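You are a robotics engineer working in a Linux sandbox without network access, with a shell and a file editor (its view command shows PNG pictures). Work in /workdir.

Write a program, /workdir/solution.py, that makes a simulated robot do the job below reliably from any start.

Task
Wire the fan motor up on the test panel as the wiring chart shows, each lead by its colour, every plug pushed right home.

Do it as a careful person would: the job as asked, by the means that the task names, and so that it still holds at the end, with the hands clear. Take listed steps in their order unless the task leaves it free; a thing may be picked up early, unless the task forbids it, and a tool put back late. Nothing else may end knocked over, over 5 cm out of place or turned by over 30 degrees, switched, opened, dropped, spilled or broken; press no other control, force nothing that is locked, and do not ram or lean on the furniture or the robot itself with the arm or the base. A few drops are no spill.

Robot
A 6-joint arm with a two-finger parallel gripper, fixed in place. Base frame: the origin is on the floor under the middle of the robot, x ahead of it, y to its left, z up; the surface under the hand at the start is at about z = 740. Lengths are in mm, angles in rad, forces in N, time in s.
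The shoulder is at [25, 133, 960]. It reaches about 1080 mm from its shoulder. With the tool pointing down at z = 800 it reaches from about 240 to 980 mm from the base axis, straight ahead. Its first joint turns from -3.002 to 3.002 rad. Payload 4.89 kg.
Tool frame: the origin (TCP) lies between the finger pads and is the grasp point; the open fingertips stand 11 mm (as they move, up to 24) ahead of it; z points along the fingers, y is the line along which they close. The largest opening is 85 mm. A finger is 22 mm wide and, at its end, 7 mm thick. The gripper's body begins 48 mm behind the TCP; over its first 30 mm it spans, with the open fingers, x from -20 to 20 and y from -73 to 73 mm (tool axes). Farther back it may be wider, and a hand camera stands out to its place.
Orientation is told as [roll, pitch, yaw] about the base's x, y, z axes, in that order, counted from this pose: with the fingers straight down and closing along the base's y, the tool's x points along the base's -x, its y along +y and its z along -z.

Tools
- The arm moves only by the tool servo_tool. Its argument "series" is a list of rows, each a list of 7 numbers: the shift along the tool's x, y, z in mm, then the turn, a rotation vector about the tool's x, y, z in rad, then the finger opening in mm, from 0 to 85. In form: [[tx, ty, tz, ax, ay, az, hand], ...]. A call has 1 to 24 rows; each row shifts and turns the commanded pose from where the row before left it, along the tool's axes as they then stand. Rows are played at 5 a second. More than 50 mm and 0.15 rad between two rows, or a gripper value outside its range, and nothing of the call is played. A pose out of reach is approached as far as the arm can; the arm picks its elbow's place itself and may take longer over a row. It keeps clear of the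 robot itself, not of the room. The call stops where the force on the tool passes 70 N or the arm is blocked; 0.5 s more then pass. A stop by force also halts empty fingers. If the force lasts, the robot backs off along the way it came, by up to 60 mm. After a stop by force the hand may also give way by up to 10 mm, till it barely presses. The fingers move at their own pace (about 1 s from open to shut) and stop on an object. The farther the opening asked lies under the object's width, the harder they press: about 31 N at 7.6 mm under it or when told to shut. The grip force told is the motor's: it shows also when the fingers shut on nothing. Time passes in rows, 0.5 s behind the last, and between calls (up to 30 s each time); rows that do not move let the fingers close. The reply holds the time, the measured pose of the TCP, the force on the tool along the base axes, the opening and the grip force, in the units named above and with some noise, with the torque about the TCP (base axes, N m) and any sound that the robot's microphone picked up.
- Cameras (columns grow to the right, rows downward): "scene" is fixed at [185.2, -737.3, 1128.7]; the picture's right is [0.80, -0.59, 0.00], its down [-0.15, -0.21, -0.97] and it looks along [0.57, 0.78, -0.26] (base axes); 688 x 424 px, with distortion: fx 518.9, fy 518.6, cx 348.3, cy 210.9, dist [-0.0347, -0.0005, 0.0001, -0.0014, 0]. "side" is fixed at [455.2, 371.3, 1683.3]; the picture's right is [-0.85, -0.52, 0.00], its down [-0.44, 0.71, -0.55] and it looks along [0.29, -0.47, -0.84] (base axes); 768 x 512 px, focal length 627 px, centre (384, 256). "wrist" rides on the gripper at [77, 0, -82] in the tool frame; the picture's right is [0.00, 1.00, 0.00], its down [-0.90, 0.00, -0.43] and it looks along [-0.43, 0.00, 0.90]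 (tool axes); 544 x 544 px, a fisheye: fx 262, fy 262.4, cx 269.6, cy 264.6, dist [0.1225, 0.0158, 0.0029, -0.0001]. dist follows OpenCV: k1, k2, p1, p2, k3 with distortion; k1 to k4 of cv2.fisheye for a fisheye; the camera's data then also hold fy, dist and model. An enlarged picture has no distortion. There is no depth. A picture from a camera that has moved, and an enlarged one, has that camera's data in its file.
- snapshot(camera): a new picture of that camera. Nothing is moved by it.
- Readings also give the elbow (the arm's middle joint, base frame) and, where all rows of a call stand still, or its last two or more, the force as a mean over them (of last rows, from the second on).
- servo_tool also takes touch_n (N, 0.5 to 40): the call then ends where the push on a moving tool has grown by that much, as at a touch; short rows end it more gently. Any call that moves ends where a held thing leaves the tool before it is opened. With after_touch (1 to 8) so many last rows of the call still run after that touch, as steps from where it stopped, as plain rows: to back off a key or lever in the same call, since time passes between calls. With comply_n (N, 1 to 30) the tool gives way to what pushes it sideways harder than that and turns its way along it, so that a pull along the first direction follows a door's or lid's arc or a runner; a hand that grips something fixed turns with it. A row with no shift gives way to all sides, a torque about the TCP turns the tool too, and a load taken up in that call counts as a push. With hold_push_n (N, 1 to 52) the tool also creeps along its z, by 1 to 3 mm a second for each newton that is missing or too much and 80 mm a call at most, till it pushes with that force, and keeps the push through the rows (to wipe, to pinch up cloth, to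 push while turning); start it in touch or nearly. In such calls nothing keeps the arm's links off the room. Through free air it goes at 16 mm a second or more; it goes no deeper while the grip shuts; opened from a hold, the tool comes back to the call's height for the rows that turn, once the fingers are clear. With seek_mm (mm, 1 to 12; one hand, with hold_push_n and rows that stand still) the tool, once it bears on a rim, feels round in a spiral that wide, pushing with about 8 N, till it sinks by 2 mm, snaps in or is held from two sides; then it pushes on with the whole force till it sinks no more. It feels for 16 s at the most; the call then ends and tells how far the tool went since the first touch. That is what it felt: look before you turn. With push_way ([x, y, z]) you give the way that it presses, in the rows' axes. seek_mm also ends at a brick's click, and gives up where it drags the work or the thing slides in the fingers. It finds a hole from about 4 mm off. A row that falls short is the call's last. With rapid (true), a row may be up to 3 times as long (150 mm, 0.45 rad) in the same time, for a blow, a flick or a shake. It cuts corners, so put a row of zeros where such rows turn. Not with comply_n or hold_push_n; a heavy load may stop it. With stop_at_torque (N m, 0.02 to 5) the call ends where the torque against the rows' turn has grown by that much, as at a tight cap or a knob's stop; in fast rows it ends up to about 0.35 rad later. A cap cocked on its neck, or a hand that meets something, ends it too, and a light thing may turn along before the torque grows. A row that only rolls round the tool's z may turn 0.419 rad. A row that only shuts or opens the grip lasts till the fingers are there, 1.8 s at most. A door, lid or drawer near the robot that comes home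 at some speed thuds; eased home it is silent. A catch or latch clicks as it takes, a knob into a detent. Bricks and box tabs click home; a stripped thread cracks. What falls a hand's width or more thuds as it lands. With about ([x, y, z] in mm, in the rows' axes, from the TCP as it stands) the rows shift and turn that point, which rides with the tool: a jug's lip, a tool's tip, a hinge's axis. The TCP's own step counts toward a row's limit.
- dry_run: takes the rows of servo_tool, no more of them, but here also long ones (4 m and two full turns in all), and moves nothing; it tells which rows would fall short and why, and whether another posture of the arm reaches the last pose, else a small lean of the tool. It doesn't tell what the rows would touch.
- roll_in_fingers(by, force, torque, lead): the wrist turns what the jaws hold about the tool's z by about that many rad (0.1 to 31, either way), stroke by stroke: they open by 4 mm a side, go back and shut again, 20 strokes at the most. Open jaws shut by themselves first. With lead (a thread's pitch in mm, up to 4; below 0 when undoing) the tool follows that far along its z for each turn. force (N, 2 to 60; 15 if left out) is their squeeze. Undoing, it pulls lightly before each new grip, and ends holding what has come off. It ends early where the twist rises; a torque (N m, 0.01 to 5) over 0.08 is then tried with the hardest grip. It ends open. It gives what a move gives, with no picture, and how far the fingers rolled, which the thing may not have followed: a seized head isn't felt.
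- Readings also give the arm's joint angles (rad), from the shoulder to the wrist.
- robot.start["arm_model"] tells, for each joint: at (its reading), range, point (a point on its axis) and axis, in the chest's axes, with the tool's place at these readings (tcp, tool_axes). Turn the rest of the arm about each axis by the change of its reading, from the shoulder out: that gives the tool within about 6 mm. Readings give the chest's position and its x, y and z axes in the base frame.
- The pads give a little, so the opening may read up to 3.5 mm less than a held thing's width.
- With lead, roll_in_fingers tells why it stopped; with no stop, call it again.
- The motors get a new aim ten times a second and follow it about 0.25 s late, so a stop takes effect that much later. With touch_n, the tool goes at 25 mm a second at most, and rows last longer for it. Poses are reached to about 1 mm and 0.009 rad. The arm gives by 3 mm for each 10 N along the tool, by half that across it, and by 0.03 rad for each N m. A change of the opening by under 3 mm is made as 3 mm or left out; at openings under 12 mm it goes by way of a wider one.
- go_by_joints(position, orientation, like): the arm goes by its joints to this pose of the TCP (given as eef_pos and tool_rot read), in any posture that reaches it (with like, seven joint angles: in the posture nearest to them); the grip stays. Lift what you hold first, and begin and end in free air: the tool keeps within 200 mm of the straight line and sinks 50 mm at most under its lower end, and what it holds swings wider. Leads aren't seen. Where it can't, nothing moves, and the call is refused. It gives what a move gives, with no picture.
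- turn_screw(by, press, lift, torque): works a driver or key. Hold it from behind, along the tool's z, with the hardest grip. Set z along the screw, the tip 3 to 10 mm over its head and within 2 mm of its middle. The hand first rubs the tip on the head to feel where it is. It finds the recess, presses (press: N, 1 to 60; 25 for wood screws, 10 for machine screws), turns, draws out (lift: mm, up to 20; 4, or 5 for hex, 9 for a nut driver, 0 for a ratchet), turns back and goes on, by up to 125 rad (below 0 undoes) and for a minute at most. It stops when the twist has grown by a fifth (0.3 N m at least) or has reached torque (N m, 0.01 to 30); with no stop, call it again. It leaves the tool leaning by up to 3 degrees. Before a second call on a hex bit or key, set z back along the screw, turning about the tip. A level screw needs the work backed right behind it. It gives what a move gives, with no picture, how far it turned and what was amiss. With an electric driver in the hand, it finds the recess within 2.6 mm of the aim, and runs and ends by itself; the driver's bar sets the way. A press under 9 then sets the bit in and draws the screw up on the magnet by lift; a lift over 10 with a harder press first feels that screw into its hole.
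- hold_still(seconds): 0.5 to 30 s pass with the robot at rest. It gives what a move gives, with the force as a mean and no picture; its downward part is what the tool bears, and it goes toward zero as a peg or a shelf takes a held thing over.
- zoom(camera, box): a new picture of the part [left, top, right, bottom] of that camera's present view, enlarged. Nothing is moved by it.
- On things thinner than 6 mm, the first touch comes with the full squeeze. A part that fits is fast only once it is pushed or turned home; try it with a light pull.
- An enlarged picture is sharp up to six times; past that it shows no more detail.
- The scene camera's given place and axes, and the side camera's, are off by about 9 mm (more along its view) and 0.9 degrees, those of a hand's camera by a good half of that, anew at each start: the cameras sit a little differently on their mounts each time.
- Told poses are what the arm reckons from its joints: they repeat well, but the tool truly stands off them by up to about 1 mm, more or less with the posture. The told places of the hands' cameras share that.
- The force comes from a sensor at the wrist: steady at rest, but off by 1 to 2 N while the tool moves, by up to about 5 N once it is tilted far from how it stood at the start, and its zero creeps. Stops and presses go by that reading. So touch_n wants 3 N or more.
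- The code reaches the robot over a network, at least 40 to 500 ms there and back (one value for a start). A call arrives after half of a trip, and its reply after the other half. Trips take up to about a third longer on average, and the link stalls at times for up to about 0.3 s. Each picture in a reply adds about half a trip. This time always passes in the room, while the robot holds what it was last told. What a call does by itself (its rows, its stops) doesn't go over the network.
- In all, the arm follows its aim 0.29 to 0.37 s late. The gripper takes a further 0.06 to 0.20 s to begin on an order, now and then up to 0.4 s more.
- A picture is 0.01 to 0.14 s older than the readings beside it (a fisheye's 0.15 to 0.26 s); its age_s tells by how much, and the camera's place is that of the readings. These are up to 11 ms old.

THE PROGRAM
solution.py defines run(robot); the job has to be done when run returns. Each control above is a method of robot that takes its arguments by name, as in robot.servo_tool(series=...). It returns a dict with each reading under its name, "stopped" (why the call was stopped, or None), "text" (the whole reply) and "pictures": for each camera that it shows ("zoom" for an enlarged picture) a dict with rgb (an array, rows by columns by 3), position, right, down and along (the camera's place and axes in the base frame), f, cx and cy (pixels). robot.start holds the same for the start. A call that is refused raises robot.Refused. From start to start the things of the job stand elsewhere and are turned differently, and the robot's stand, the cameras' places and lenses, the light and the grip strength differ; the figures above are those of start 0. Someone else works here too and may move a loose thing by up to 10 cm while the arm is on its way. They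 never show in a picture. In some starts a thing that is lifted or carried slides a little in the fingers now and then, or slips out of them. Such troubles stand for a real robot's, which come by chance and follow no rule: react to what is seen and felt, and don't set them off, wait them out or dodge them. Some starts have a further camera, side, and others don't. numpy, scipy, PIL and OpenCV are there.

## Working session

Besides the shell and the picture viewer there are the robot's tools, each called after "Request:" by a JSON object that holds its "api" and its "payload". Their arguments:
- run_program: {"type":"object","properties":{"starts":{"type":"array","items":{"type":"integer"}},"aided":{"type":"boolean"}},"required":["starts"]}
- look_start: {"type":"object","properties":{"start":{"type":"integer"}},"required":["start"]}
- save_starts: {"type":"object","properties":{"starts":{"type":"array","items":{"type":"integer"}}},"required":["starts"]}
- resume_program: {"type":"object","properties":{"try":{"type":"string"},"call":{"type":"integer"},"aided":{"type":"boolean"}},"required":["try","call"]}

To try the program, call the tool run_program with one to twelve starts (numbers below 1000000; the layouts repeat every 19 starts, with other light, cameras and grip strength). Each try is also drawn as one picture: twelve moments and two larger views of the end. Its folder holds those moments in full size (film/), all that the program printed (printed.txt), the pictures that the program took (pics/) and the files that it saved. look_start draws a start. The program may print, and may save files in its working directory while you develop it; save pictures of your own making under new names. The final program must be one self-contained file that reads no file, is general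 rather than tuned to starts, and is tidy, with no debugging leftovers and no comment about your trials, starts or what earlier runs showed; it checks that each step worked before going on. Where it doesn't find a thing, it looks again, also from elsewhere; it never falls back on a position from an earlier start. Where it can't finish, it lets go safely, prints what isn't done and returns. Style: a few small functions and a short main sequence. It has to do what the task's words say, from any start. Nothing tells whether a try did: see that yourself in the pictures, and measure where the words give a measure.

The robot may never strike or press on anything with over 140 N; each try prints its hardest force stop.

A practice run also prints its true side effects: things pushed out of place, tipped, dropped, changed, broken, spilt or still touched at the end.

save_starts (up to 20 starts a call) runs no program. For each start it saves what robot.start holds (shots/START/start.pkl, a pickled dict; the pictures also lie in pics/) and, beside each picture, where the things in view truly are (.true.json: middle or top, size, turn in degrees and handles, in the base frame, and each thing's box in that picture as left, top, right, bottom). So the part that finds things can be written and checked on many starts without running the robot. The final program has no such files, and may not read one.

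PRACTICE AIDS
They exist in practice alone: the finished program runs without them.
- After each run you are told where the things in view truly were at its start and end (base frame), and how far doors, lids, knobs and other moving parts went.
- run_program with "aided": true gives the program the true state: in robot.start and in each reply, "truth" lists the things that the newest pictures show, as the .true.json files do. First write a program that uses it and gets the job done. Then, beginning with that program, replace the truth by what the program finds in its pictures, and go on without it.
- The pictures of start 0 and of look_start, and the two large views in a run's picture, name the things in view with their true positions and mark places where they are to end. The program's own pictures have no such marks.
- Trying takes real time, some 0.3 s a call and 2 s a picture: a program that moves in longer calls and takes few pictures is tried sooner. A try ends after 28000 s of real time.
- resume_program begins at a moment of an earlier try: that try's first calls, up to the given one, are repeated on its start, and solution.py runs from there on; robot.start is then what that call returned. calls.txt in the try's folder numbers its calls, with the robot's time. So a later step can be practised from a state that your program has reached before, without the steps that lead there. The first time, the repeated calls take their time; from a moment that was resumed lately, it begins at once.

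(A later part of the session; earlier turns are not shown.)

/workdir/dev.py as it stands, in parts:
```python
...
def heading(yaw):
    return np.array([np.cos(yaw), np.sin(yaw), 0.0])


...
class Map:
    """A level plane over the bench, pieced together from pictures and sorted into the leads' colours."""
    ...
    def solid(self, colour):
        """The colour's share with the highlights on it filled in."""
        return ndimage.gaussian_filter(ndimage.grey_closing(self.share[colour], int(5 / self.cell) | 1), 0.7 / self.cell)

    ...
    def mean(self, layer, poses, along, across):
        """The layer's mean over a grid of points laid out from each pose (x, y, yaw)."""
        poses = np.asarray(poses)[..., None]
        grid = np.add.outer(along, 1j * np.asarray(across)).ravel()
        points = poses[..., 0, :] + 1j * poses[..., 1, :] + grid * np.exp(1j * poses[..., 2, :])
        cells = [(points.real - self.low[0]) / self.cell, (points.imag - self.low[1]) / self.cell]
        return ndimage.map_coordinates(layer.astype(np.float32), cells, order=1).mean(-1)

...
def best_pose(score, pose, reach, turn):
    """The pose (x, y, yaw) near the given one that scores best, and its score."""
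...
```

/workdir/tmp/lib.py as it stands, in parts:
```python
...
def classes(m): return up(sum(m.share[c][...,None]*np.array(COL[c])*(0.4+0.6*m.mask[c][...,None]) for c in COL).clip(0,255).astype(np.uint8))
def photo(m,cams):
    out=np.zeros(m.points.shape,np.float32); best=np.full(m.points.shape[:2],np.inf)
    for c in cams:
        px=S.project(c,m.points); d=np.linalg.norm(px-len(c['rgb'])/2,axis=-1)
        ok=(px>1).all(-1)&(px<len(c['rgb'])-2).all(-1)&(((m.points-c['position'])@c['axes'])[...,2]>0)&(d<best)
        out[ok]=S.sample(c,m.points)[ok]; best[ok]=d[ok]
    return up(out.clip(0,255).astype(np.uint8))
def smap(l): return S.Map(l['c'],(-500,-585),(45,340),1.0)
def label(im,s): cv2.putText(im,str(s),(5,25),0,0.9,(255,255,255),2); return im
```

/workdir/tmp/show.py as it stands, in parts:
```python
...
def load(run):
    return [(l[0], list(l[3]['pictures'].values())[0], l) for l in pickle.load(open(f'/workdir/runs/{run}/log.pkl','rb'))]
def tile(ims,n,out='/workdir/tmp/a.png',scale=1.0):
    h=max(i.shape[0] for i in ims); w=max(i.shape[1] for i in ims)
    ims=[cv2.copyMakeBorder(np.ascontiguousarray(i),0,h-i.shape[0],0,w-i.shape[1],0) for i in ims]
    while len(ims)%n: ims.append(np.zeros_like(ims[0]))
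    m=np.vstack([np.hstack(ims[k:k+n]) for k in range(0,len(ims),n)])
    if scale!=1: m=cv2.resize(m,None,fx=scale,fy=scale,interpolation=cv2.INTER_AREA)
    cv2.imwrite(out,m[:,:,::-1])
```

```bash
cd /workdir; cat src/3_do.py
```

```text
# ---------------------------------------------------------------- moving the leads

def fits(point, R):
    """Whether the hand stays off the panel, the wall and the things beside the panel when it grips here."""
    x, y, z = (over(point, R, 0) + HAND @ R.T).T
    return ((x < -6) | (z > 125)).all() and -580 < y.min() and y.max() < 370


def let_go(arm):
    if arm.grip(26) > 20 or arm.grip(30) > 20:
        arm.rise()


def put_down(arm, *way):
    """Take what is held along the way as far as it goes freely, lower it and let go."""
    if arm.last['opening'] > 1:
        arm.go(*way, touch_n=GUARD)
    if arm.last['opening'] > 1:
        R = arm.pose[1]
        arm.go((over(arm.at(FINGERTIP * Z), R, 1.5), R), touch_n=GUARD)
    let_go(arm)


def grasp(arm, point, R, width):
    """Set the fingertips on the bench astride the point and shut them; True if they hold this width."""
    way = [(over(point, R, height), R) for height in (CLEAR, 7, -3)]
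    if not (fits(point, R) and arm.reaches(*way)):
        say('  out of reach', fits(point, R))  #D
        return False
    arm.hand = max(18.0, width + 8)
    arm.go(way[0])
    if arm.go(way[1], touch_n=GUARD):
        arm.go(way[2], step=1.5, touch_n=3.5)
    say('  down', arm.height, arm.force, arm.pose[0] - way[2][0])  #D
    if arm.height < 2.5:
        arm.grip(0)
        say('  shut', arm.last['opening'], arm.last['grasp_force'], arm.height, arm.force)  #D
        if -3.2 < arm.last['opening'] - width < 1.5:
            return True
    let_go(arm)
    return False


def take_cable(arm, m, colour, line, wanted, side, attempt):
    """Grip the cable at a free spot near the wanted index of its line.

    Returns the index and the tool axes that make the line run to this side (1 is left) there, or None.
    """
    def tool_axes(yaw):
        turn = wrap(side * np.pi / 2 - yaw)
        end = np.copysign(np.pi / 2, turn)
        return aim(end - turn), aim(end)

    spots = [i for i in sorted(range(9, len(line) - 9), key=lambda i: abs(i - wanted))
             if m.free(colour, line[i], 4, 15) and fits(line[i], tool_axes(line[i, 2])[0])]
    say('  cable spots', len(line), wanted, spots[:12])  #D
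    for i in spots[min(attempt % 3, len(spots) // 2)::5][:4]:
        near = close_look(arm, line[i])
        own = ndimage.gaussian_filter(near.share[colour], 3)
        pose, value = best_pose(lambda poses: near.mean(own, poses, np.arange(-12, 13, 4), [0])
                                - 0.01 * np.linalg.norm((poses - line[i])[:, :2], axis=1), line[i], 18, 0.6)
        R, turned = tool_axes(pose[2])
        say('  cable', i, line[i] * [1, 1, 57.3], pose * [1, 1, 57.3], value, near.free(colour, pose, 2.5, 15))  #D
        if value > 0.4 and near.free(colour, pose, 2.5, 15) and grasp(arm, pose, R, 4.5):
            return i, turned
    return None


def free_place(m, taken, size, cost):
    """The middle of the emptiest stretch of bench of this size, weighed against a cost for each place."""
    crowd = ndimage.uniform_filter(m.grow(taken, 8).astype(np.float32), size)
    return m.points.reshape(-1, 3)[(20000 * crowd + cost).argmin()] * [1, 1, 0]


def uppermost(m, wanted, loose, moves):
    """The lead to lift first so as to get the wanted one out: the least trapped of those that it crosses."""
    def trapped(colour):
        return moves[colour] + sum(2 - abs(2 * i / len(lines[colour]) - 1)
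                                   for i, _, under in crossings(m, lines, colour) if under)

    lines = {colour: trace(m, colour) for colour in loose}
    say('  cross', {c: (len(lines[c]), [(i, o, bool(u)) for i, o, u in crossings(m, lines, c)]) for c in loose})  #D
    pile = [wanted]
    for colour in pile:
        pile += {other for _, other, under in crossings(m, lines, colour) if under and other not in pile}
    return min(pile, key=trapped)


def move_lead(arm, m, colour, sockets, keep_out, attempt):
    """Lift a loose lead by its middle and lay it down in a free place, plugs towards the panel."""
    line, x, y = trace(m, colour), m.x, m.y
    allowed = (-345 < x) & (x < -200) & (-480 < y) & (y < 220)
    place = free_place(m, m.others(colour) | keep_out, (250, 150),
                       np.where(allowed, np.hypot(x / 2, y - sockets[:, 1].mean()), np.inf))
    bend = np.copysign(1, wrap(np.diff(line[:, 2])).sum())
    say('move', colour, 'to', place, 'bend', bend)  #D
    held = take_cable(arm, m, colour, line, len(line) // 2, -bend, attempt)
    if held:
        (p, R), (i, turned) = arm.pose, held
        hang = min(LEAD + PIN - STEP * min(i, len(line) - i), 330)
        clear, lift = np.r_[min(p[0], -240), p[1]], np.r_[-250, np.clip(p[1], -400, 200)]
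        first, last = place + 115 * X, place - 105 * X
        if arm.go((over(clear, R, 40), R), (over(lift, R, hang + 45), R), touch_n=GUARD):
            put_down(arm, (over(first, turned, hang + 45), turned), (over(first, turned, hang + 5), turned),
                     (over(last + 20 * X, turned, 25), turned), (over(last, turned, 10), turned))
        else:
            put_down(arm, (p + 10 * Z, R))


def move_end(arm, m, colour, plugged, empty, attempt):
    """Draw the loose end of a half plugged lead out into the open, as far as its slack allows."""
    line, side = trace(m, colour, plugged), np.sign(empty[1] - plugged[1])
    say('move end', colour)  #D
    held = take_cable(arm, m, colour, line, len(line) - 16, side, attempt)
    if held:
        (p, R), (i, turned), x, y = arm.pose, held, m.x, m.y
        end = STEP * (len(line) - i)
        reach = np.hypot(x, y - plugged[1] - side * end / 2)
        allowed = (reach < 0.85 * max(LEAD - end, 150)) & (x < -90) & (y > -480)
        place = free_place(m, m.others(colour), (80, int(end) + 50),
                           np.where(allowed, x + abs(y - plugged[1] - side * end) / 3, np.inf)) - side * end / 2 * Y
        say('  end to', place, end)  #D
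        put_down(arm, (over((p + place) / 2, R, 20), R), (over(place, turned, 60), turned))


# ---------------------------------------------------------------- plugging in

def pick_plug(arm, colour, pose):
    """Look at the plug closely and grip its barrel; returns its tip in the tool frame, or None."""
    m = close_look(arm, pose)
    plugs = sorted(find_plugs(m, colour, 1.1), key=lambda plug: np.linalg.norm((plug - pose)[:2]))
    say('  truth', truth(colour), plugs and m.free(colour, plugs[0], RADIUS, 20))  #D
    if not plugs or np.linalg.norm((plugs[0] - pose)[:2]) > 25 or not m.free(colour, plugs[0], RADIUS, 20):
        return None
    middle, ahead = np.r_[plugs[0][:2], RADIUS], heading(plugs[0][2])
    if not grasp(arm, middle - 3.5 * ahead, aim(plugs[0][2], LEAN), 2 * RADIUS):
        return None
    p, R = arm.pose
    return R.T @ (middle + (BARREL / 2 + PIN) * ahead - p) * [1, 0, 1]


def enter(arm, tip, socket):
    """Bring the pin into the socket's mouth; returns the force at rest in front of it, or None."""
    R = aim(0, LEAN)
    front = socket - 6 * X - R @ tip
    if not arm.go((front - 12 * X, R), (front, R), touch_n=GUARD):
        return None
    arm.nudge(0 * X)
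    if np.linalg.norm((front - arm.pose[0])[1:]) > 0.4:
        arm.nudge(front - arm.pose[0])
    rest = arm.force
    say('  front', front - arm.pose[0], rest)  #D
    arm.nudge(12 * X, steps=9, touch_n=6)
    say('  enter', arm.at(tip)[0], arm.force - rest)  #D
    enough = min(arm.at(tip)[0] + 2, 7)
    arm.play([[0.0] * 7] * 4, hold_push_n=10, seek_mm=5, push_way=(R.T @ X).tolist())
    say('  seek', arm.at(tip)[0], arm.pose[0] - front, arm.last['opening'])  #D
    arm.nudge(0 * X)
    return rest if arm.at(tip)[0] > enough else None


def press(arm, rest, travel):
    """Push the plug in by small steps, giving way to side forces, till it snaps home."""
    end, swing = arm.pose[0][0] + travel, 1.5
    for _ in range(24):
        force = arm.force - rest
        say('    press', end - arm.pose[0][0], force, arm.pose[0][1:], arm.last['opening'])  #D
        if arm.snapped or force[0] < -30 or arm.pose[0][0] > end:
            break
        aside = np.clip(0.22 * force * (abs(force) > 1.2), -1.2, 1.2) * [0, 1, 1]
        if force[0] < -20:
            swing = -swing
            aside += swing * Z
        arm.nudge(aside + (0.7 if force[0] < -20 or np.hypot(*force[1:]) > 4 else 1.5) * X)
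    if arm.snapped and arm.force[0] - rest[0] > -15:
        arm.nudge(1.5 * X)
    say('    pressed', arm.snapped, end - arm.pose[0][0], arm.force - rest)  #D
    arm.nudge(0.15 * min(arm.force[0] - rest[0], 0) * X)


def plug_in(arm, tip, socket):
    """Carry the held plug to the socket and push it in, or put it back if its pin doesn't enter."""
    (start, grip), R = arm.pose, aim(0, LEAN)
    drawn = start + (PIN + 2) * grip[:, 0] * [1, 1, 0] + 2 * Z
    lifted = over(np.r_[min(drawn[0], -90), drawn[1]], grip, 55)
    arm.snapped, rest = False, None
    if arm.go((drawn, grip), (lifted, grip), (socket - 70 * X + 22 * Z - R @ tip, R), touch_n=GUARD):
        rest = enter(arm, tip, socket) if arm.last['opening'] > 11 else None
    if rest is None:
        p, R = arm.pose
        back = np.r_[min(p[0], -90), p[1:]]
        put_down(arm, (back, R), (np.r_[back[:2], lifted[2]], R), (lifted, grip), (start + 10 * Z, grip))
    else:
        press(arm, rest, PIN + 4 - arm.at(tip)[0])
        say('  landed', arm.at(tip) - socket)  #D
        let_go(arm)


def push_home(arm, colour, socket, sure):
    """Look whether the plug is flush, and push it from behind if not or unless sure; returns its gap, or None."""
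    gap, R = plug_gap(arm, colour, socket), aim(0, LEAN)
    for _ in range(3):
        if gap is None or gap < FLUSH and sure:
            break
        behind = socket - (BARREL + gap + PAD + 2) * X
        arm.hand, arm.snapped = 22.0, False
        arm.go((over(behind, R, CLEAR), R))
        arm.go((over(behind, R, socket[2] - 10), R), touch_n=GUARD)
        arm.nudge(0 * X)
        rest = arm.force
        found = arm.height < socket[2] and arm.grip(0) > 1
        if found:
            press(arm, rest, gap + 8)
        let_go(arm)
        gap, sure = plug_gap(arm, colour, socket) if found else None, True
    return gap


# ---------------------------------------------------------------- the job

def next_plug(m, colour, sockets, empty):
    """The plug to take next, the index of its socket and whether the lead lies well for that."""
    plugs = [p for p in find_plugs(m, colour, 0.9) if p[0] < -35][:len(empty)]
    if len(plugs) < len(empty):
        return None, None, False
    if len(empty) == 1:
        return plugs[0], empty[0], abs(plugs[0][2]) < 2.3
    left, right = sorted(plugs, key=lambda p: -p[1])
    options = [(np.linalg.norm((partner - sockets[k])[:2]) + 5 * max(0, 50 - side * (sockets[k, 1] - partner[1])), k, plug)
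               for k, side, plug, partner in ((0, 1, left, right), (1, -1, right, left))]
    stretch, k, plug = min(options, key=lambda option: option[0])
    say('  stretch', stretch, k)  #D
    return plug, k, stretch < 300 and max(abs(left[2]), abs(right[2])) < 1.6


def work_area(m, sockets, points):
    """The part of the map that a lead at these points sweeps on its way to hanging from its sockets."""
    corners = [(x, y) for x in (0, -195) for y in (sockets[0, 1] + 15, sockets[1, 1] - 15)]
    area = np.zeros(m.x.shape, np.uint8)
    cv2.fillConvexPoly(area, cv2.convexHull((np.vstack([corners, points]) - m.low)[:, ::-1].astype(np.int32)), 1)
    return m.grow(area > 0, 10)


def wire(arm, colour, wiring, gaps):
    """Plug in both ends of one lead, first moving loose leads that are in its way."""
    sockets, moves, stuck = SOCKETS[wiring[colour]], dict.fromkeys(wiring, 0), False
    for attempt in range(18):
        empty = [i for i, k in enumerate(wiring[colour]) if gaps[k] is None]
        loose = [c for c, pair in wiring.items() if all(gaps[k] is None for k in pair)]
        if not empty:
            return
        say('==', colour, attempt, empty)  #D
        m = survey(arm, attempt)
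        plug, i, handy = next_plug(m, colour, sockets, empty)
        pinned = any((m.grow(m.mask[c], 5) & m.mask[colour]).any() for c in wiring if c not in loose and colour in loose)
        ready = plug is not None and not stuck and (handy and not pinned or moves[colour] > 1)
        lane = [(-420, sockets[:, 1].mean() + side) for side in (-55, 55)]
        area = work_area(m, sockets, m.points[m.mask[colour]][:, :2] if ready or colour not in loose else lane)
        in_way = [c for c in loose if c != colour and moves[c] < 2 and (m.mask[c] & area).sum() > 20]
        stuck = False
        if in_way or not ready and colour in loose:
            c = uppermost(m, (in_way or [colour])[0], loose, moves)
            move_lead(arm, m, c, SOCKETS[wiring[c]], area & (c != colour), attempt)
            moves[c] += 1
        elif not ready:
            move_end(arm, m, colour, sockets[1 - empty[0]], sockets[empty[0]], attempt)
            moves[colour] += 1
        else:
            tip = pick_plug(arm, colour, plug)
            stuck = tip is None
            if not stuck:
                plug_in(arm, tip, sockets[i])
                gaps[wiring[colour][i]], moves[colour] = push_home(arm, colour, sockets[i], arm.snapped), 0


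def wire_all(arm, wiring, gaps):
    """Wire each lead and then check every plug again, till all are home."""
    for _ in range(3):
        for colour in wiring:
            wire(arm, colour, wiring, gaps)
        say('== final check')  #D
        for colour, pair in wiring.items():
            for k in pair:
                gaps[k] = push_home(arm, colour, SOCKETS[k], True)
        if None not in gaps:
            return


def run(robot):
    robot = Spy(robot); STATE.update(n=0, out=open('notes.txt', 'w'))  #D
    arm, gaps = Arm(robot), [None] * len(SOCKETS)
    STATE['arm'] = arm  #D
    try:  #D
        main(arm, gaps)  #D
    finally:  #D
        pickle.dump(dict(log=LOG, frame=(arm.origin, arm.turn, arm.mount)), open('log.pkl', 'wb'))  #D
def main(arm, gaps):  #D
    robot = arm.robot  #D
    try:
        wiring = find_panel(arm) and read_chart(arm)
        if wiring:
            wire_all(arm, wiring, gaps)
            arm.hover(np.array([-300.0, -170, 330]))
            keep('survey', [arm.look()])  #D
        else:
            print('The panel or its chart could not be made out.')
    except robot.Refused as refusal:
        print('The robot refused a move:', refusal)
        if arm.hand == 0:
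            put_down(arm)
    for k, gap in enumerate(gaps):
        if gap is None or gap >= FLUSH:
            print(f'Not done: no plug is home in socket {k + 1} from the left.')
```

```bash
cd /workdir; sed -n '/== yellow/,$p' runs/015_start53/notes.txt | cut -c1-260 | head -150; cat tmp/sv.py; cat tmp/lib.py
```

```text
 208   400 == yellow 0 [0, 1]
 216   404   plugs yellow [(array([-131.5, -410.9,  -10. ]), 1.3), (array([-127.5, -470.9,    8.8]), 1.3)]
 216   404   stretch 331.4 0
 216   404   cross {'yellow': (91, []), 'blue': (90, [])}
 216   404 move yellow to [-286. -249.    0.] bend -1.0
 216   404   cable spots 91 45 [45, 44, 46, 43, 47, 42, 48, 41, 49, 40, 50, 39]
 219   411   cable 45 [-306.8 -446.4  105.2] [-307.5 -447.   103.2] 0.78 True
 223   421      !  stopped in row 7: the force on the tool changed by as much as was asked; the commanded pos
 223   423   down -0.28 [0.4 0.9 0. ] [ 0.  -0.6  2.8]
 224   424   shut 3.2 34.1 -0.28 [ 0.4  0.3 -0.8]
 229   463 == yellow 1 [0, 1]
 237   467   plugs yellow [(array([-224.4, -303.7,    3.6]), 1.38), (array([-212.1, -227.7,  -13.9]), 1.35)]
 237   467   stretch 235.49 1
 240   474   plugs yellow [(array([-224.9, -304.2,    4.9]), 1.58)]
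 240   474   truth [(array([-208.9, -229.3,    6.5]), -15.0, 90), (array([-221.8, -304.3,    6.5]), 4.0, 90)] True
 244   481      !  stopped in row 7: the force on the tool changed by as much as was asked; the commanded pos
 244   484   down -0.49 [ 0.4  0.3 -0.7] [-0.4 -0.   2.5]
 245   485   shut 14.0 33.8 -0.29 [0.3 0.9 0.1]
 249   501   front [-0.6 -0.  -0.5] [ 0.6 -0.3 -0.8]
 250   504   enter 5.64 [-2.6  1.8 -0.1]
 251   504      !  stopped in row 4: it sank and bears again, or is held from two sides; the commanded pose i
 251   507   seek 12.41 [18.6  0.2  0.9] 14.0
 252   509     press 7.59 [-0.4  1.5 -0.7] [-329.8   54.7] 14.0
 253   510     press 7.49 [-4.4  0.2  0.1] [-329.7   54.8] 14.0
 254   511     press 7.39 [-9.8  1.5  1.5] [-329.8   54.9] 14.0
 255   513     press 7.09 [-12.6   0.4   1.9] [-329.7   55. ] 14.0
 256   513      ! snap 
 256   514     press 3.99 [-9.7 -2.   1.4] [-329.5   54.9] 14.0
 257   516     pressed True 2.79 [-9.5 -2.2  2. ]
 258   517   landed [17.1  0.3  0.4]
 263   523   gap yellow -330.0 -1.5 0.0 1.82 [(array([  -9.8, -330. ,   35.5]), 0.0, 90)]
 263   523 == yellow 2 [0]
 271   528   plugs yellow [(array([-190.8, -226.1,   55.1]), 1.45), (array([-229.9, -286.4, -118.8]), 1.11), (array([-237.5, -307.8, -108.8]), 1.08)]
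 274   534   plugs yellow [(array([-191.6, -225.8, -127.6]), 1.35)]
 274   534   truth [(array([-188.9, -223.3,    6.5]), 55.0, 90), (array([  -9.8, -330. ,   35.5]), 0.0, 90)] True
 278   545      !  stopped in row 8: the force on the tool changed by as much as was asked; the commanded pos
 278   548   down -0.44 [0.1 0.1 0.7] [ 0.3 -0.2  2.6]
 279   549   shut 14.0 33.8 -0.24 [-0.1  0.2  0.8]
 283   563   front [ 0.7 -0.4 -0.2] [-3.7  1.7 -0.3]
 284   566   enter 4.35 [-2.   1.7  2.3]
 285   583   seek 8.36 [14.5  2.1 -2.4] 13.2
 286   584     press 11.64 [-1.3 -0.6  1.9] [-162.9   51.7] 13.2
 287   586     press 11.54 [-6.3 -1.2  2.6] [-162.8   51.9] 13.2
 288   587     press 11.54 [-7.9 -0.5  1.2] [-162.9   52. ] 13.2
 289   588     press 11.44 [-14.7  -1.1   2.5] [-162.8   52.1] 13.2
 290   590     press 11.34 [-17.7  -0.9   1.2] [-162.9   52.2] 13.2
 291   591     press 11.34 [-22.1  -2.4   1.7] [-163.1   52.1] 13.2
 292   593     press 11.34 [-25.6  -1.9   4.1] [-163.1   52.1] 13.2
 293   594     press 11.24 [-25.7   0.8   0.1] [-163.3   52.3] 13.2
 294   595     press 10.84 [-29.7  -0.2   3.4] [-163.2   51.8] 13.2
 295   597     press 10.64 [-28.9  -0.4  -1. ] [-162.9   51.8] 13.2
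 296   598     press 10.64 [-30.   -0.6   2.3] [-162.9   51.7] 13.2
 296   598     pressed False 10.64 [-30.   -0.6   2.3]
 297   600   landed [ 8.9  2.  -3.7]
 302   606   gap yellow -165.0 8.5 -2.5 0.8 [(array([ -25. , -159.1,   26.5]), 177.0, 68)]
 302   606 == yellow 3 [0]
 310   610   plugs yellow [(array([ -24. , -168.6,    1.2]), 0.79)]
 310   610 move end yellow
 310   610   cable spots 79 63 [63, 62, 64, 61, 65, 60, 59, 58, 57, 56, 55, 54]
 313   617   cable 63 [ -60.  -169.     0.2] [ -60. -169.   -0.] 0.82 True
 317   624      !  stopped in row 7: the force on the tool changed by as much as was asked; the commanded pos
 317   626   down -0.46 [-0.1  0.3  0.1] [ 0.1 -0.1  2.6]
 318   628   shut 2.4 33.6 -0.56 [-0.9  0.4  0.1]
 318   628   end to [-303. -290.    0.] 80.0
 322   646 == yellow 4 [0]
 330   651   plugs yellow [(array([-301.7, -253. ,  120. ]), 1.03)]
 333   657   plugs yellow [(array([-302.4, -252.8,  120. ]), 1.12)]
 333   657   truth [(array([-301.9, -255.4,    6.5]), -62.0, 90), (array([  -9.8, -330. ,   35.5]), 0.0, 90)] False
 333   657 == yellow 5 [0]
 341   661   plugs yellow [(array([-291.2, -258.2,  106.4]), 1.11)]
 341   661 move end yellow
 341   661   cable spots 78 62 [62, 61, 63, 60, 59, 58, 57, 56, 55, 54, 53, 52]
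 344   668   cable 63 [-284.6 -278.2   99.6] [-285.2 -277.5   96.3] 0.82 False
 347   671   cable 56 [-271.9 -310.1  127.7] [-273.2 -310.8  123.8] 0.81 True
 351   680      !  stopped in row 7: the force on the tool changed by as much as was asked; the commanded pos
 351   682   down -0.36 [ 0.7 -0.3  0.3] [-0.1 -0.3  2.7]
 352   683   shut 3.2 33.6 -0.37 [0.9 0.2 0.3]
 352   683   end to [-275. -275.    0.] 110.0
 356   693 == yellow 6 [0]
 364   698   plugs yellow [(array([-256.9, -223. ,   77.6]), 1.13)]
 367   704   plugs yellow [(array([-257.6, -221.7,   78.8]), 1.2), (array([-264.5, -210.8,   93.7]), 1.16)]
 367   704   truth [(array([-264.9, -214.4,    6.5]), -87.0, 90), (array([  -9.8, -330. ,   35.5]), 0.0, 90)] False
 367   704 == yellow 7 [0]
 375   708   plugs yellow [(array([-261. , -222.4,  -90. ]), 1.04), (array([-263.2, -197.6, -103.7]), 0.94)]
 375   708 move end yellow
 375   708   cable spots 76 60 [60, 59, 61, 58, 62, 57, 63, 56, 64, 55, 54, 53]
 378   715   cable 59 [-265.9 -264.8   89.6] [-265.2 -266.2   91.2] 0.78 True
 382   724      !  stopped in row 7: the force on the tool changed by as much as was asked; the commanded pos
 382   726   down -0.24 [ 0.1 -0.3 -0.6] [ 0.  -0.3  2.8]
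 383   728   shut 2.8 34.0 -0.24 [-0.  -0.2 -0.7]
 383   728   end to [-299.  -289.5    0. ] 85.0
 384   728      !  stopped in row 2: the force on the tool changed by as much as was asked; the commanded pos
 387   738 == yellow 8 [0]
 395   743   plugs yellow [(array([-290.5, -348.4,  110. ]), 1.01)]
 398   750   plugs yellow [(array([-292.2, -350.4,  111.2]), 1.17), (array([-244.5, -410.5, -176.4]), 0.9)]
 398   750   truth [(array([-297.7, -350.4,    6.5]), -52.0, 92), (array([  -9.8, -330. ,   35.5]), 0.0, 90)] False
 398   750 == yellow 9 [0]
 406   754   plugs yellow [(array([-290.5, -350.2,  108.8]), 1.0)]
 406   754 move end yellow
 406   754   cable spots 74 58 [58, 57, 59, 60, 55, 61, 54, 62, 53, 52, 51, 50]
 409   761   cable 58 [-279.3 -390.6  104.1] [-279.3 -390.6  104.3] 0.82 True
 413   770      !  stopped in row 7: the force on the tool changed by as much as was asked; the commanded pos
 413   772   down -0.28 [ 1.5 -0.7  1.2] [0.1 0.3 2.8]
 414   774   shut 2.4 33.9 -0.28 [ 1.5 -0.4  0.6]
 414   774   end to [-303. -290.    0.] 80.0
 418   786 == yellow 10 [0]
 426   791   plugs yellow [(array([-275.1, -250.7,  -96.1]), 1.04), (array([-277.6, -240. ,   91.2]), 1.03)]
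 429   797   plugs yellow [(array([-278.2, -238.6,   87.6]), 1.14), (array([-264. , -317.2,  148.8]), 0.54)]
 429   797   truth [(array([-278.9, -241.4,    6.5]), 267.0, 90), (array([  -9.8, -330. ,   35.5]), -1.0, 91)] False
 429   797 == yellow 11 [0]
 437   801   plugs yellow [(array([-277.6, -241.6,   91.2]), 1.12)]
 437   801 move end yellow
 437   801   cable spots 75 59 [59, 60, 61, 56, 62, 55, 63, 54, 64, 53, 52, 51]
 440   807   cable 61 [-281.3 -277.4   69.2] [-280.7 -278.    66.9] 0.8 True
 444   817      !  stopped in row 8: the force on the tool changed by as much as was asked; the commanded pos
 444   819   down -0.18 [ 0.4 -1.3  0. ] [-0.3  0.4  2.9]
 445   821   shut 2.4 33.6 -0.18 [ 0.7 -1.2 -0.1]
 445   821   end to [-312. -295.    0.] 70.0
 446   821      !  stopped in row 5: the force on the tool changed by as much as was asked; the commanded pos
 449   831 == yellow 12 [0]
 457   835   plugs yellow [(array([-294.9, -352.4,  118.8]), 0.98)]
 460   842   plugs yellow [(array([-290.6, -354.6,  100. ]), 1.14)]
 460   842   truth [(array([-294.7, -355.4,    6.5]), -62.0, 92), (array([  -9.8, -330. ,   35.5]), -1.0, 90)] False
 460   842 == yellow 13 [0]
 468   845   plugs yellow [(array([-294.6, -352.7,  118.8]), 0.99)]
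 468   845 move end yellow
 468   845   cable spots 75 59 [57, 61, 56, 62, 55, 63, 54, 53, 52, 51, 50, 49]
 471   852   cable 61 [-286.  -386.6   89.4] [-286.  -386.6   86.6] 0.81 True
 475   862      !  stopped in row 7: the force on the tool changed by as much as was asked; the commanded pos
 475   864   down -0.18 [ 0.4 -0.9  0.6] [-0.2 -0.4  2.9]
 476   865   shut 4.0 30.4 -0.07 [ 0.7 -0.4 -0.2]
 476   865   end to [-312. -295.    0.] 70.0
 480   877 == yellow 14 [0]
 488   881   plugs yellow [(array([-287.8, -342.1,  106.1]), 1.03)]
 491   888   plugs yellow [(array([-288.7, -339.3,   98.8]), 1.14), (array([-241.3, -400.9,   -1.2]), 0.78)]
 491   888   truth [(array([-288.8, -343.4,    7.5]), -78.0, 92), (array([  -9.8, -330. ,   35.5]), 0.0, 90)] False
 491   888 == yellow 15 [0]
 499   892   plugs yellow [(array([-287.8, -342.3,  104.9]), 1.03)]
 499   892 move end yellow
 499   892   cable spots 74 58 [57, 56, 55, 61, 54, 62, 53, 63, 52, 51, 50, 49]
 502   898   cable 57 [-283.9 -392.4  139.4] [-274.6 -399.1  164.1] 0.71 True
 506   906      !  stopped in row 8: the force on the tool changed by as much as was asked; the commanded pos
 506   908   down -0.25 [ 0.8 -0.4 -0.1] [0.  0.1 2.8]
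 507   910   shut 3.2 33.7 -0.25 [ 1.1 -0.3 -0.1]
 507   910   end to [-299.  -289.5    0. ] 85.0
 508   910      !  stopped in row 9: the force on the tool changed by as much as was asked; the commanded pos
 511   922 == yellow 16 [0]
 519   925   plugs yellow [(array([-282.1, -251. ,   97.6]), 1.03)]
 522   931   plugs yellow [(array([-279.6, -255.7,   81.2]), 1.16)]
 522   931   truth [(array([-282.9, -254.4,    8.5]), -83.0, 96), (array([  -9.8, -330. ,   35.5]), 0.0, 91)] False
from tmp.lib import *
ims=[]; both=sys.argv[1]=='b'
for arg in sys.argv[2:]:
    run,ns=arg.split(':'); L=log(run,'survey')
    for n in ns.split(','):
        l=min(L,key=lambda l:abs(l['n']-int(n))); m=smap(l)
        ims.append(label(photo(m,l['c']),f"{run[4:]} {l['n']}"))
        if both: ims.append(classes(m))
tile(ims,4 if len(ims)>4 else 2,scale=0.5 if len(ims)>4 else 0.8)
import dev as S, numpy as np, cv2, pickle, sys, time
from tmp.show import tile
COL={'red':(255,0,0),'yellow':(255,255,0),'blue':(0,80,255),'black':(255,255,255)}
def log(run,name=None):
    L=pickle.load(open(f'/workdir/runs/{run}/log.pkl','rb'))['log']
    return [l for l in L if name is None or l['name']==name]
def up(im): return np.ascontiguousarray(im[::-1,::-1])
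def classes(m): return up(sum(m.share[c][...,None]*np.array(COL[c])*(0.4+0.6*m.mask[c][...,None]) for c in COL).clip(0,255).astype(np.uint8))
def photo(m,cams):
    out=np.zeros(m.points.shape,np.float32); best=np.full(m.points.shape[:2],np.inf)
    for c in cams:
        px=S.project(c,m.points); d=np.linalg.norm(px-len(c['rgb'])/2,axis=-1)
        ok=(px>1).all(-1)&(px<len(c['rgb'])-2).all(-1)&(((m.points-c['position'])@c['axes'])[...,2]>0)&(d<best)
        out[ok]=S.sample(c,m.points)[ok]; best[ok]=d[ok]
    return up(out.clip(0,255).astype(np.uint8))
def smap(l): return S.Map(l['c'],(-500,-585),(45,340),1.0)
def label(im,s): cv2.putText(im,str(s),(5,25),0,0.9,(255,255,255),2); return im
```

```bash
cd /workdir; cat > tmp/cl.py <<'E'
from tmp.lib import *
ims=[]
for arg in sys.argv[1:]:
    run,ns=arg.split(':'); L=log(run,'close')
    for n in ns.split(','):
        l=min(L,key=lambda l:abs(l['n']-int(n))); t=l['target']
        m=S.Map(l['c'] if isinstance(l['c'],list) else [l['c']],t-65,t+65,0.5,t[2])
        ims.append(label(photo(m,[l['c']]),f"{l['n']}")); ims.append(classes(m))
tile(ims,4,scale=1.4)
E
python3 -m tmp.cl 015_start53:274,240,333,367,398,429; cp tmp/a.png tmp/b.png; python3 -m tmp.sv p 015_start53:271,310,330,364
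```

```text
(no output)
```

View /workdir/tmp/b.png

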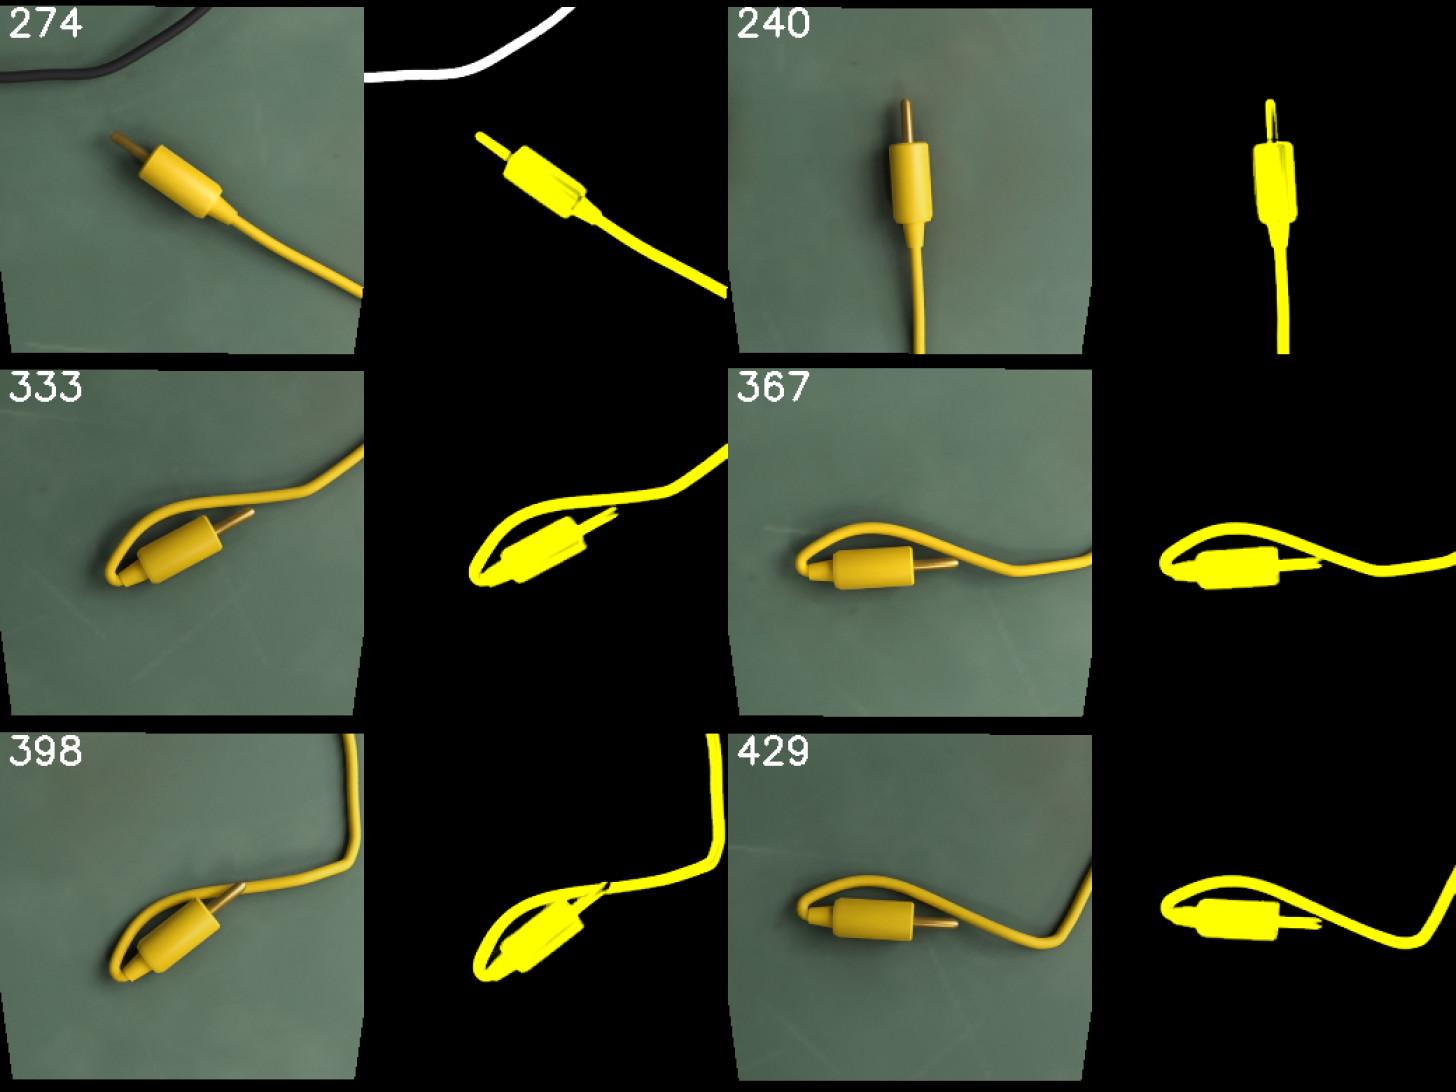

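View /workdir/tmp/a.png

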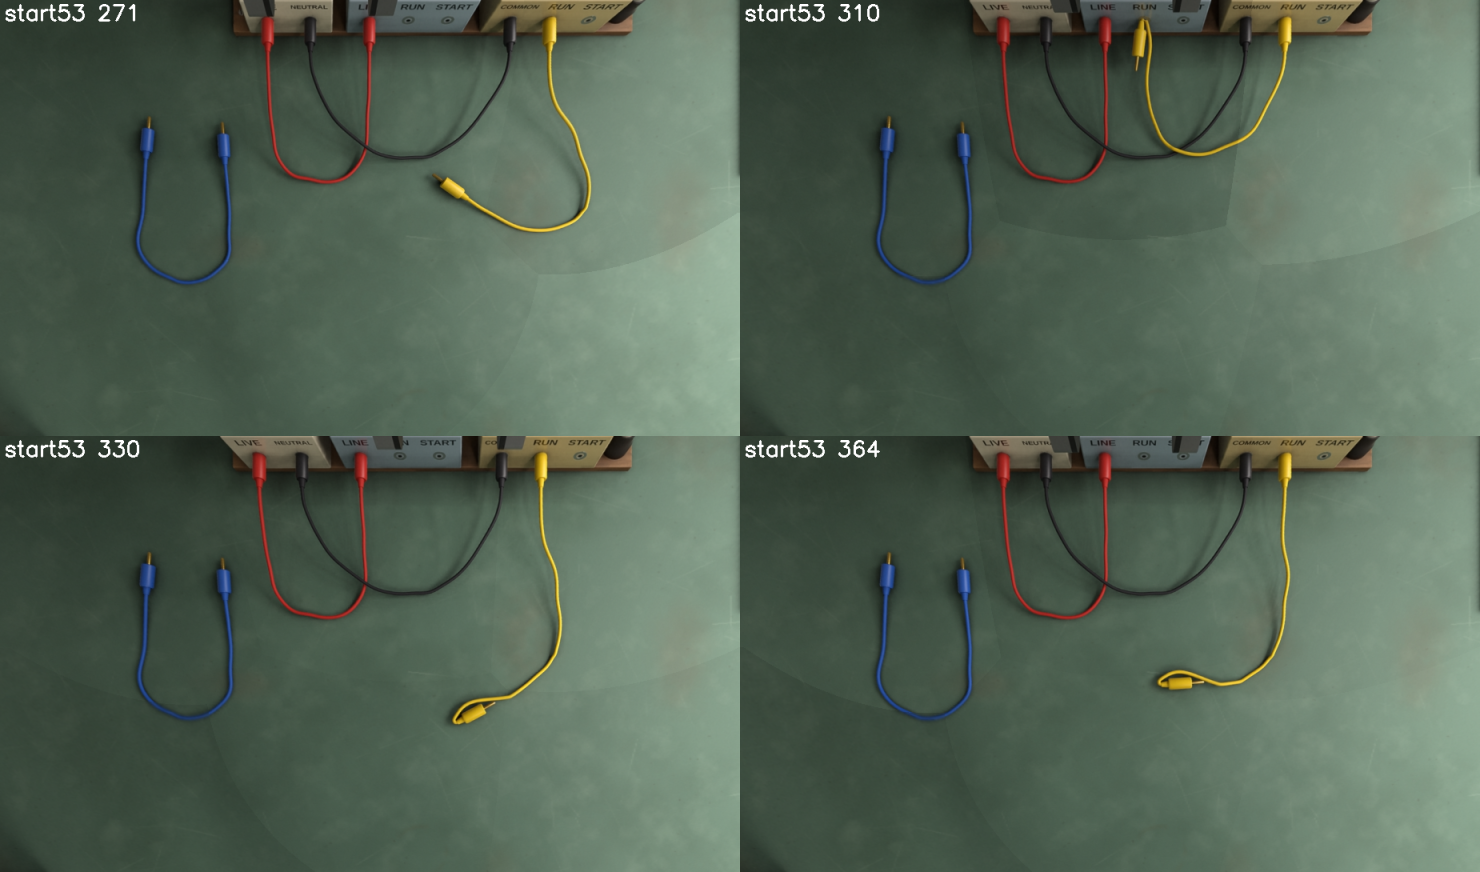

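```bash
cd /workdir; ls runs | tr '\n' ' '; echo; cat tmp/t7.py; nproc; free -g | head -2
```

```text
002_start0 003_start1 003_start16 003_start5 003_start7 004_start0 004_start2 004_start9 005_start0 006_start0 006_start11 006_start16 006_start5 007_start5 008_start5 009_start0 009_start11 010_start19 010_start21 010_start24 010_start26 010_start27 010_start30 010_start32 010_start35 010_start36 010_start37 011_start19 011_start21 011_start24 011_start30 011_start32 011_start35 012_start0 013_start21 013_start24 013_start30 013_start36 014_start38 014_start39 014_start41 014_start42 014_start44 014_start45 014_start46 014_start47 015_start48 015_start49 015_start50 015_start51 015_start52 015_start53 015_start54 015_start56 
from tmp.lib import *
import glob,os
out=[]
def spy(*s):
    if s[0]=='  plugs': out.append(s[2])
S.say=spy
src=open('dev.py').read()
for run in sys.argv[1:]:
  run=os.path.basename(run)
  for l in log(run,'survey'):
    if len(l['c'])<6: continue
    m=smap(l); row=[]
    for c in COL:
        pl=S.find_plugs(m,c,0.5)
        own, brass = (S.ndimage.gaussian_filter(m.share[k], 0.8 / m.cell) for k in (c, 'yellow'))
        sc={tuple(np.round(p[:2],3)):v for p,v in out[-1]}
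        tr=[t for t in l['truth'][c]]
        row.append(c[:3]+' '+' '.join(('%.2f'%sc.get(tuple(np.round(p[:2],3)),0))+'@(%d,%d)'%(p[0],p[1]) for p in pl[:3]))
    print(run,l['n'],' | '.join(row))
2
               total        used        free      shared  buff/cache   available
Mem:               3           0           2           0           0           3
```

```bash
cd /workdir; cat > tmp/ds.py <<'E'
# dataset of plug patches (own, brass shares) around true loose plugs
from tmp.lib import *
import glob,os
D=[]
for run in sorted(os.listdir('runs')):
    if int(run[:3])<10 or not os.path.exists(f'runs/{run}/log.pkl'): continue
    L=log(run)
    seen=set()
    for l in L:
        if l['name']=='survey' and len(l['c'])==6: kind='s'
        elif l['name']=='close' and l['target'][2]<10: kind='c'
        else: continue
        todo=[]
        for c in COL:
            for p,yaw,tilt in l['truth'][c]:
                if p[2]<14 and abs(tilt-90)<12 and p[0]<-35 and (kind=='s' or np.linalg.norm((p-l['target'])[:2])<20):
                    key=(kind,c,int(p[0]//4),int(p[1]//4))
                    if key not in seen: seen.add(key); todo.append((c,p,yaw))
        if not todo: continue
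        m=smap(l) if kind=='s' else S.Map([l['c']],l['target']-65,l['target']+65,0.5)
        for c,p,yaw in todo:
            own,brass=m.solid(c),m.solid('yellow')
            i,j=((p[:2]-m.low)/m.cell).astype(int); h=int(70/m.cell)
            i0,j0=max(i-h,0),max(j-h,0)
            D.append(dict(run=run,n=l['n'],kind=kind,c=c,p=p,yaw=yaw,cell=m.cell,low=m.low+np.array([i0,j0])*m.cell,
                own=own[i0:i+h,j0:j+h].astype(np.float16),brass=brass[i0:i+h,j0:j+h].astype(np.float16)))
    print(run,len(D),flush=True)
pickle.dump(D,open('tmp/ds.pkl','wb'))
E
time python3 -m tmp.ds 2>&1 | tail -3
```

```text
015_start53 733
015_start54 771
015_start56 802
real	3m16.577s
user	3m14.784s
sys	0m4.828s
```

```bash
cd /workdir; cat > tmp/t9.py <<'E'
from tmp.lib import *
D=pickle.load(open('tmp/ds.pkl','rb'))
class M(S.Map):
    def __init__(s,d): s.low,s.cell=d['low'],d['cell']
rows=[]
for d in D:
    m=M(d); own,brass=d['own'].astype(np.float32),d['brass'].astype(np.float32)
    def score(poses):
        barrel = m.mean(own, poses, np.linspace(-13, 13, 9), [-6, -2, 2, 6])
        around = (m.mean(own, poses, np.linspace(-12, 12, 5), [-11, -8.5, 8.5, 11])
                  + m.mean(own, poses, [-18, -15.5, 15.5, 18], [-6, 6]))
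        pin = m.mean(brass, poses, [18, 22, 26], [0]) - m.mean(brass, poses, [35, 39, 43], [0])
        return barrel - 0.5 * around + 0.35 * (pin + m.mean(own, poses, [-18, -23, -28, -33], [0]))
    yaw=np.radians(d['yaw']); g=np.r_[d['p'][:2]-2.5*S.heading(yaw)[:2],yaw]
    a,va=S.best_pose(score,g,4,0.2); b,vb=S.best_pose(score,a+[0,0,np.pi],4,0.2)
    def sector(p): return m.mean(own,p,np.arange(-45,-15,1.),np.arange(-14,14.1,1))*30*29
    def boot(p): return m.mean(own,p,[-16.5,-18,-19.5,-21],[-3,3])
    rows.append((d['kind'],d['c'],va,vb,sector(a),sector(b),boot(a),boot(b),d['run'],d['n']))
pickle.dump(rows,open('tmp/t9.pkl','wb'))
for k in 'sc':
  for c in COL:
    r=[x for x in rows if x[0]==k and x[1]==c and x[2]>(0.9 if k=='s' else 1.1)]
    A=np.array([x[2:8] for x in r],float)
    np.set_printoptions(precision=2)
    print(k,c,len(r),'score',np.sort(A[:,0]-A[:,1])[:6],'sector',np.sort(A[:,2]-A[:,3])[:6].round(),np.median(A[:,2]-A[:,3]).round(),'boot',np.sort(A[:,4]-A[:,5])[:6],np.median(A[:,4]-A[:,5]).round(2))
E
time python3 -m tmp.t9
```

```text
s red 126 score [0.48 0.56 0.59 0.6  0.6  0.6 ] sector [140. 142. 142. 143. 145. 146.] 162.0 boot [0.03 0.17 0.25 0.35 0.37 0.37] 0.74
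s yellow 178 score [-0.39 -0.27 -0.26 -0.21 -0.15 -0.14] sector [-157. -148. -101.  -98.  -94.  -77.] 99.0 boot [-0.53 -0.48 -0.43 -0.33  0.09  0.1 ] 0.44
s blue 165 score [0.4  0.42 0.43 0.43 0.45 0.47] sector [112. 122. 124. 135. 138. 139.] 168.0 boot [0.14 0.3  0.38 0.4  0.4  0.4 ] 0.77
s black 134 score [0.28 0.52 0.56 0.57 0.57 0.58] sector [-207.   80.   85.   87.  105.  106.] 137.0 boot [0.07 0.14 0.32 0.36 0.38 0.38] 0.71
c red 40 score [0.68 0.68 0.68 0.69 0.69 0.69] sector [142. 145. 145. 145. 145. 146.] 149.0 boot [0.71 0.72 0.72 0.72 0.73 0.73] 0.75
c yellow 51 score [-0.33 -0.31 -0.26 -0.08 -0.07 -0.07] sector [-96. -87. -85. -85. -24.  26.] 89.0 boot [-0.5  -0.4  -0.4   0.41  0.43  0.43] 0.5
c blue 39 score [0.65 0.65 0.66 0.67 0.67 0.69] sector [118. 144. 145. 146. 146. 147.] 149.0 boot [0.71 0.72 0.73 0.73 0.73 0.73] 0.75
c black 40 score [0.66 0.67 0.67 0.67 0.68 0.68] sector [121. 124. 124. 128. 128. 128.] 132.0 boot [0.49 0.52 0.54 0.56 0.57 0.58] 0.62
real	0m19.744s
user	0m17.231s
sys	0m2.575s
```

```bash
cd /workdir; python3 - <<'E'
import pickle,numpy as np
rows=pickle.load(open('tmp/t9.pkl','rb'))
for k in 'sc':
    r=sorted([x for x in rows if x[0]==k and x[1]=='yellow' and max(x[2],x[3])>0.9],key=lambda x:x[2]-x[3])
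    for x in r[:34 if k=='s' else 22]: print(k,x[8],x[9],'%.2f %.2f | %4.0f %4.0f | %.2f %.2f'%x[2:8])
E
```

```text
s 013_start30 401 0.91 1.30 |   40  188 | 0.19 0.67
s 013_start30 499 1.18 1.44 |   49  150 | 0.17 0.69
s 015_start53 747 0.83 1.09 |  197  170 | 0.72 0.37
s 013_start30 440 1.17 1.43 |   45  142 | 0.13 0.56
s 015_start53 1081 0.86 1.07 |  156  169 | 0.96 0.38
s 013_start30 401 0.98 1.19 |   38  131 | 0.19 0.52
s 015_start53 330 0.85 1.03 |  161  213 | 0.96 0.50
s 015_start53 1050 0.96 1.11 |  198  156 | 0.97 0.32
s 015_start53 988 0.90 1.05 |  339  180 | 1.00 0.80
s 015_start53 1112 0.94 1.07 |  165  173 | 0.97 0.44
s 015_start53 716 0.99 1.10 |  338  157 | 0.96 0.63
s 015_start53 1205 0.94 1.05 |   62  219 | 0.84 0.55
s 015_start53 871 0.98 1.08 |  321  140 | 0.98 0.54
s 015_start53 457 0.96 1.06 |  344  123 | 0.99 0.22
s 015_start53 1019 0.88 0.98 |  184  192 | 0.91 0.42
s 015_start53 426 0.95 1.04 |  277  198 | 0.96 0.80
s 015_start53 1216 0.93 1.02 |  152  167 | 0.92 0.29
s 015_start53 933 1.00 1.07 |  171  124 | 0.97 0.46
s 015_start53 364 0.97 1.04 |  319  212 | 0.99 0.67
s 015_start53 550 1.03 1.09 |  345  152 | 0.99 0.59
s 015_start53 778 0.95 1.01 |  151  183 | 0.97 0.19
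s 015_start53 685 1.00 1.06 |  330  190 | 0.99 0.74
s 015_start53 840 1.01 1.06 |  183  120 | 0.95 0.48
s 015_start53 809 1.00 1.05 |  169  172 | 0.98 0.21
s 015_start53 758 0.95 1.00 |  130  207 | 0.86 0.16
s 015_start53 488 1.00 1.03 |  215  138 | 0.90 0.37
s 015_start53 395 0.92 0.94 |  220  165 | 0.85 0.48
s 015_start53 902 0.97 1.00 |  250  172 | 0.90 0.51
s 015_start53 519 1.01 1.03 |  177  137 | 0.96 0.46
s 015_start53 1143 1.03 1.05 |  163  206 | 0.91 0.20
s 015_start50 289 1.30 1.12 |  162   31 | 0.78 0.21
s 014_start46 145 1.23 1.05 |  243   80 | 0.98 0.53
s 013_start36 33 1.30 1.12 |  180   60 | 0.84 0.23
s 010_start36 33 1.30 1.12 |  177   59 | 0.80 0.23
c 013_start30 404 1.27 1.60 |   62  147 | 0.35 0.76
c 013_start30 502 1.30 1.61 |   59  146 | 0.24 0.74
c 013_start30 443 1.35 1.60 |   63  147 | 0.33 0.73
c 015_start53 429 0.97 1.14 |  242  237 | 0.91 0.83
c 015_start53 367 1.01 1.14 |  292  226 | 0.99 0.70
c 015_start53 688 1.09 1.21 |  310  154 | 1.00 0.91
c 015_start53 991 1.04 1.16 |  310  178 | 1.00 0.99
c 015_start53 719 1.09 1.20 |  312  160 | 1.00 0.95
c 015_start53 1022 0.98 1.08 |  161  240 | 1.00 0.53
c 015_start53 781 0.99 1.08 |  157  249 | 1.00 0.98
c 015_start53 874 1.10 1.18 |  305  140 | 1.00 0.53
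c 015_start53 333 1.06 1.14 |  341  145 | 1.00 0.69
c 015_start53 936 1.11 1.19 |  223  137 | 0.99 0.49
c 015_start53 491 1.11 1.18 |  300  139 | 1.00 0.49
c 015_start53 398 1.10 1.17 |  281  134 | 1.00 0.46
c 015_start53 843 1.13 1.20 |  272  135 | 1.00 0.49
c 015_start53 905 1.12 1.18 |  292  137 | 1.00 0.49
c 015_start53 1208 1.02 1.06 |  162  238 | 0.97 0.56
c 015_start53 812 1.11 1.15 |  152  248 | 0.99 0.44
c 015_start53 1146 1.16 1.20 |  160  184 | 0.98 0.10
c 015_start53 1053 1.02 1.05 |  167  241 | 0.98 0.54
c 015_start53 1115 1.02 1.06 |  160  248 | 0.98 0.67
```

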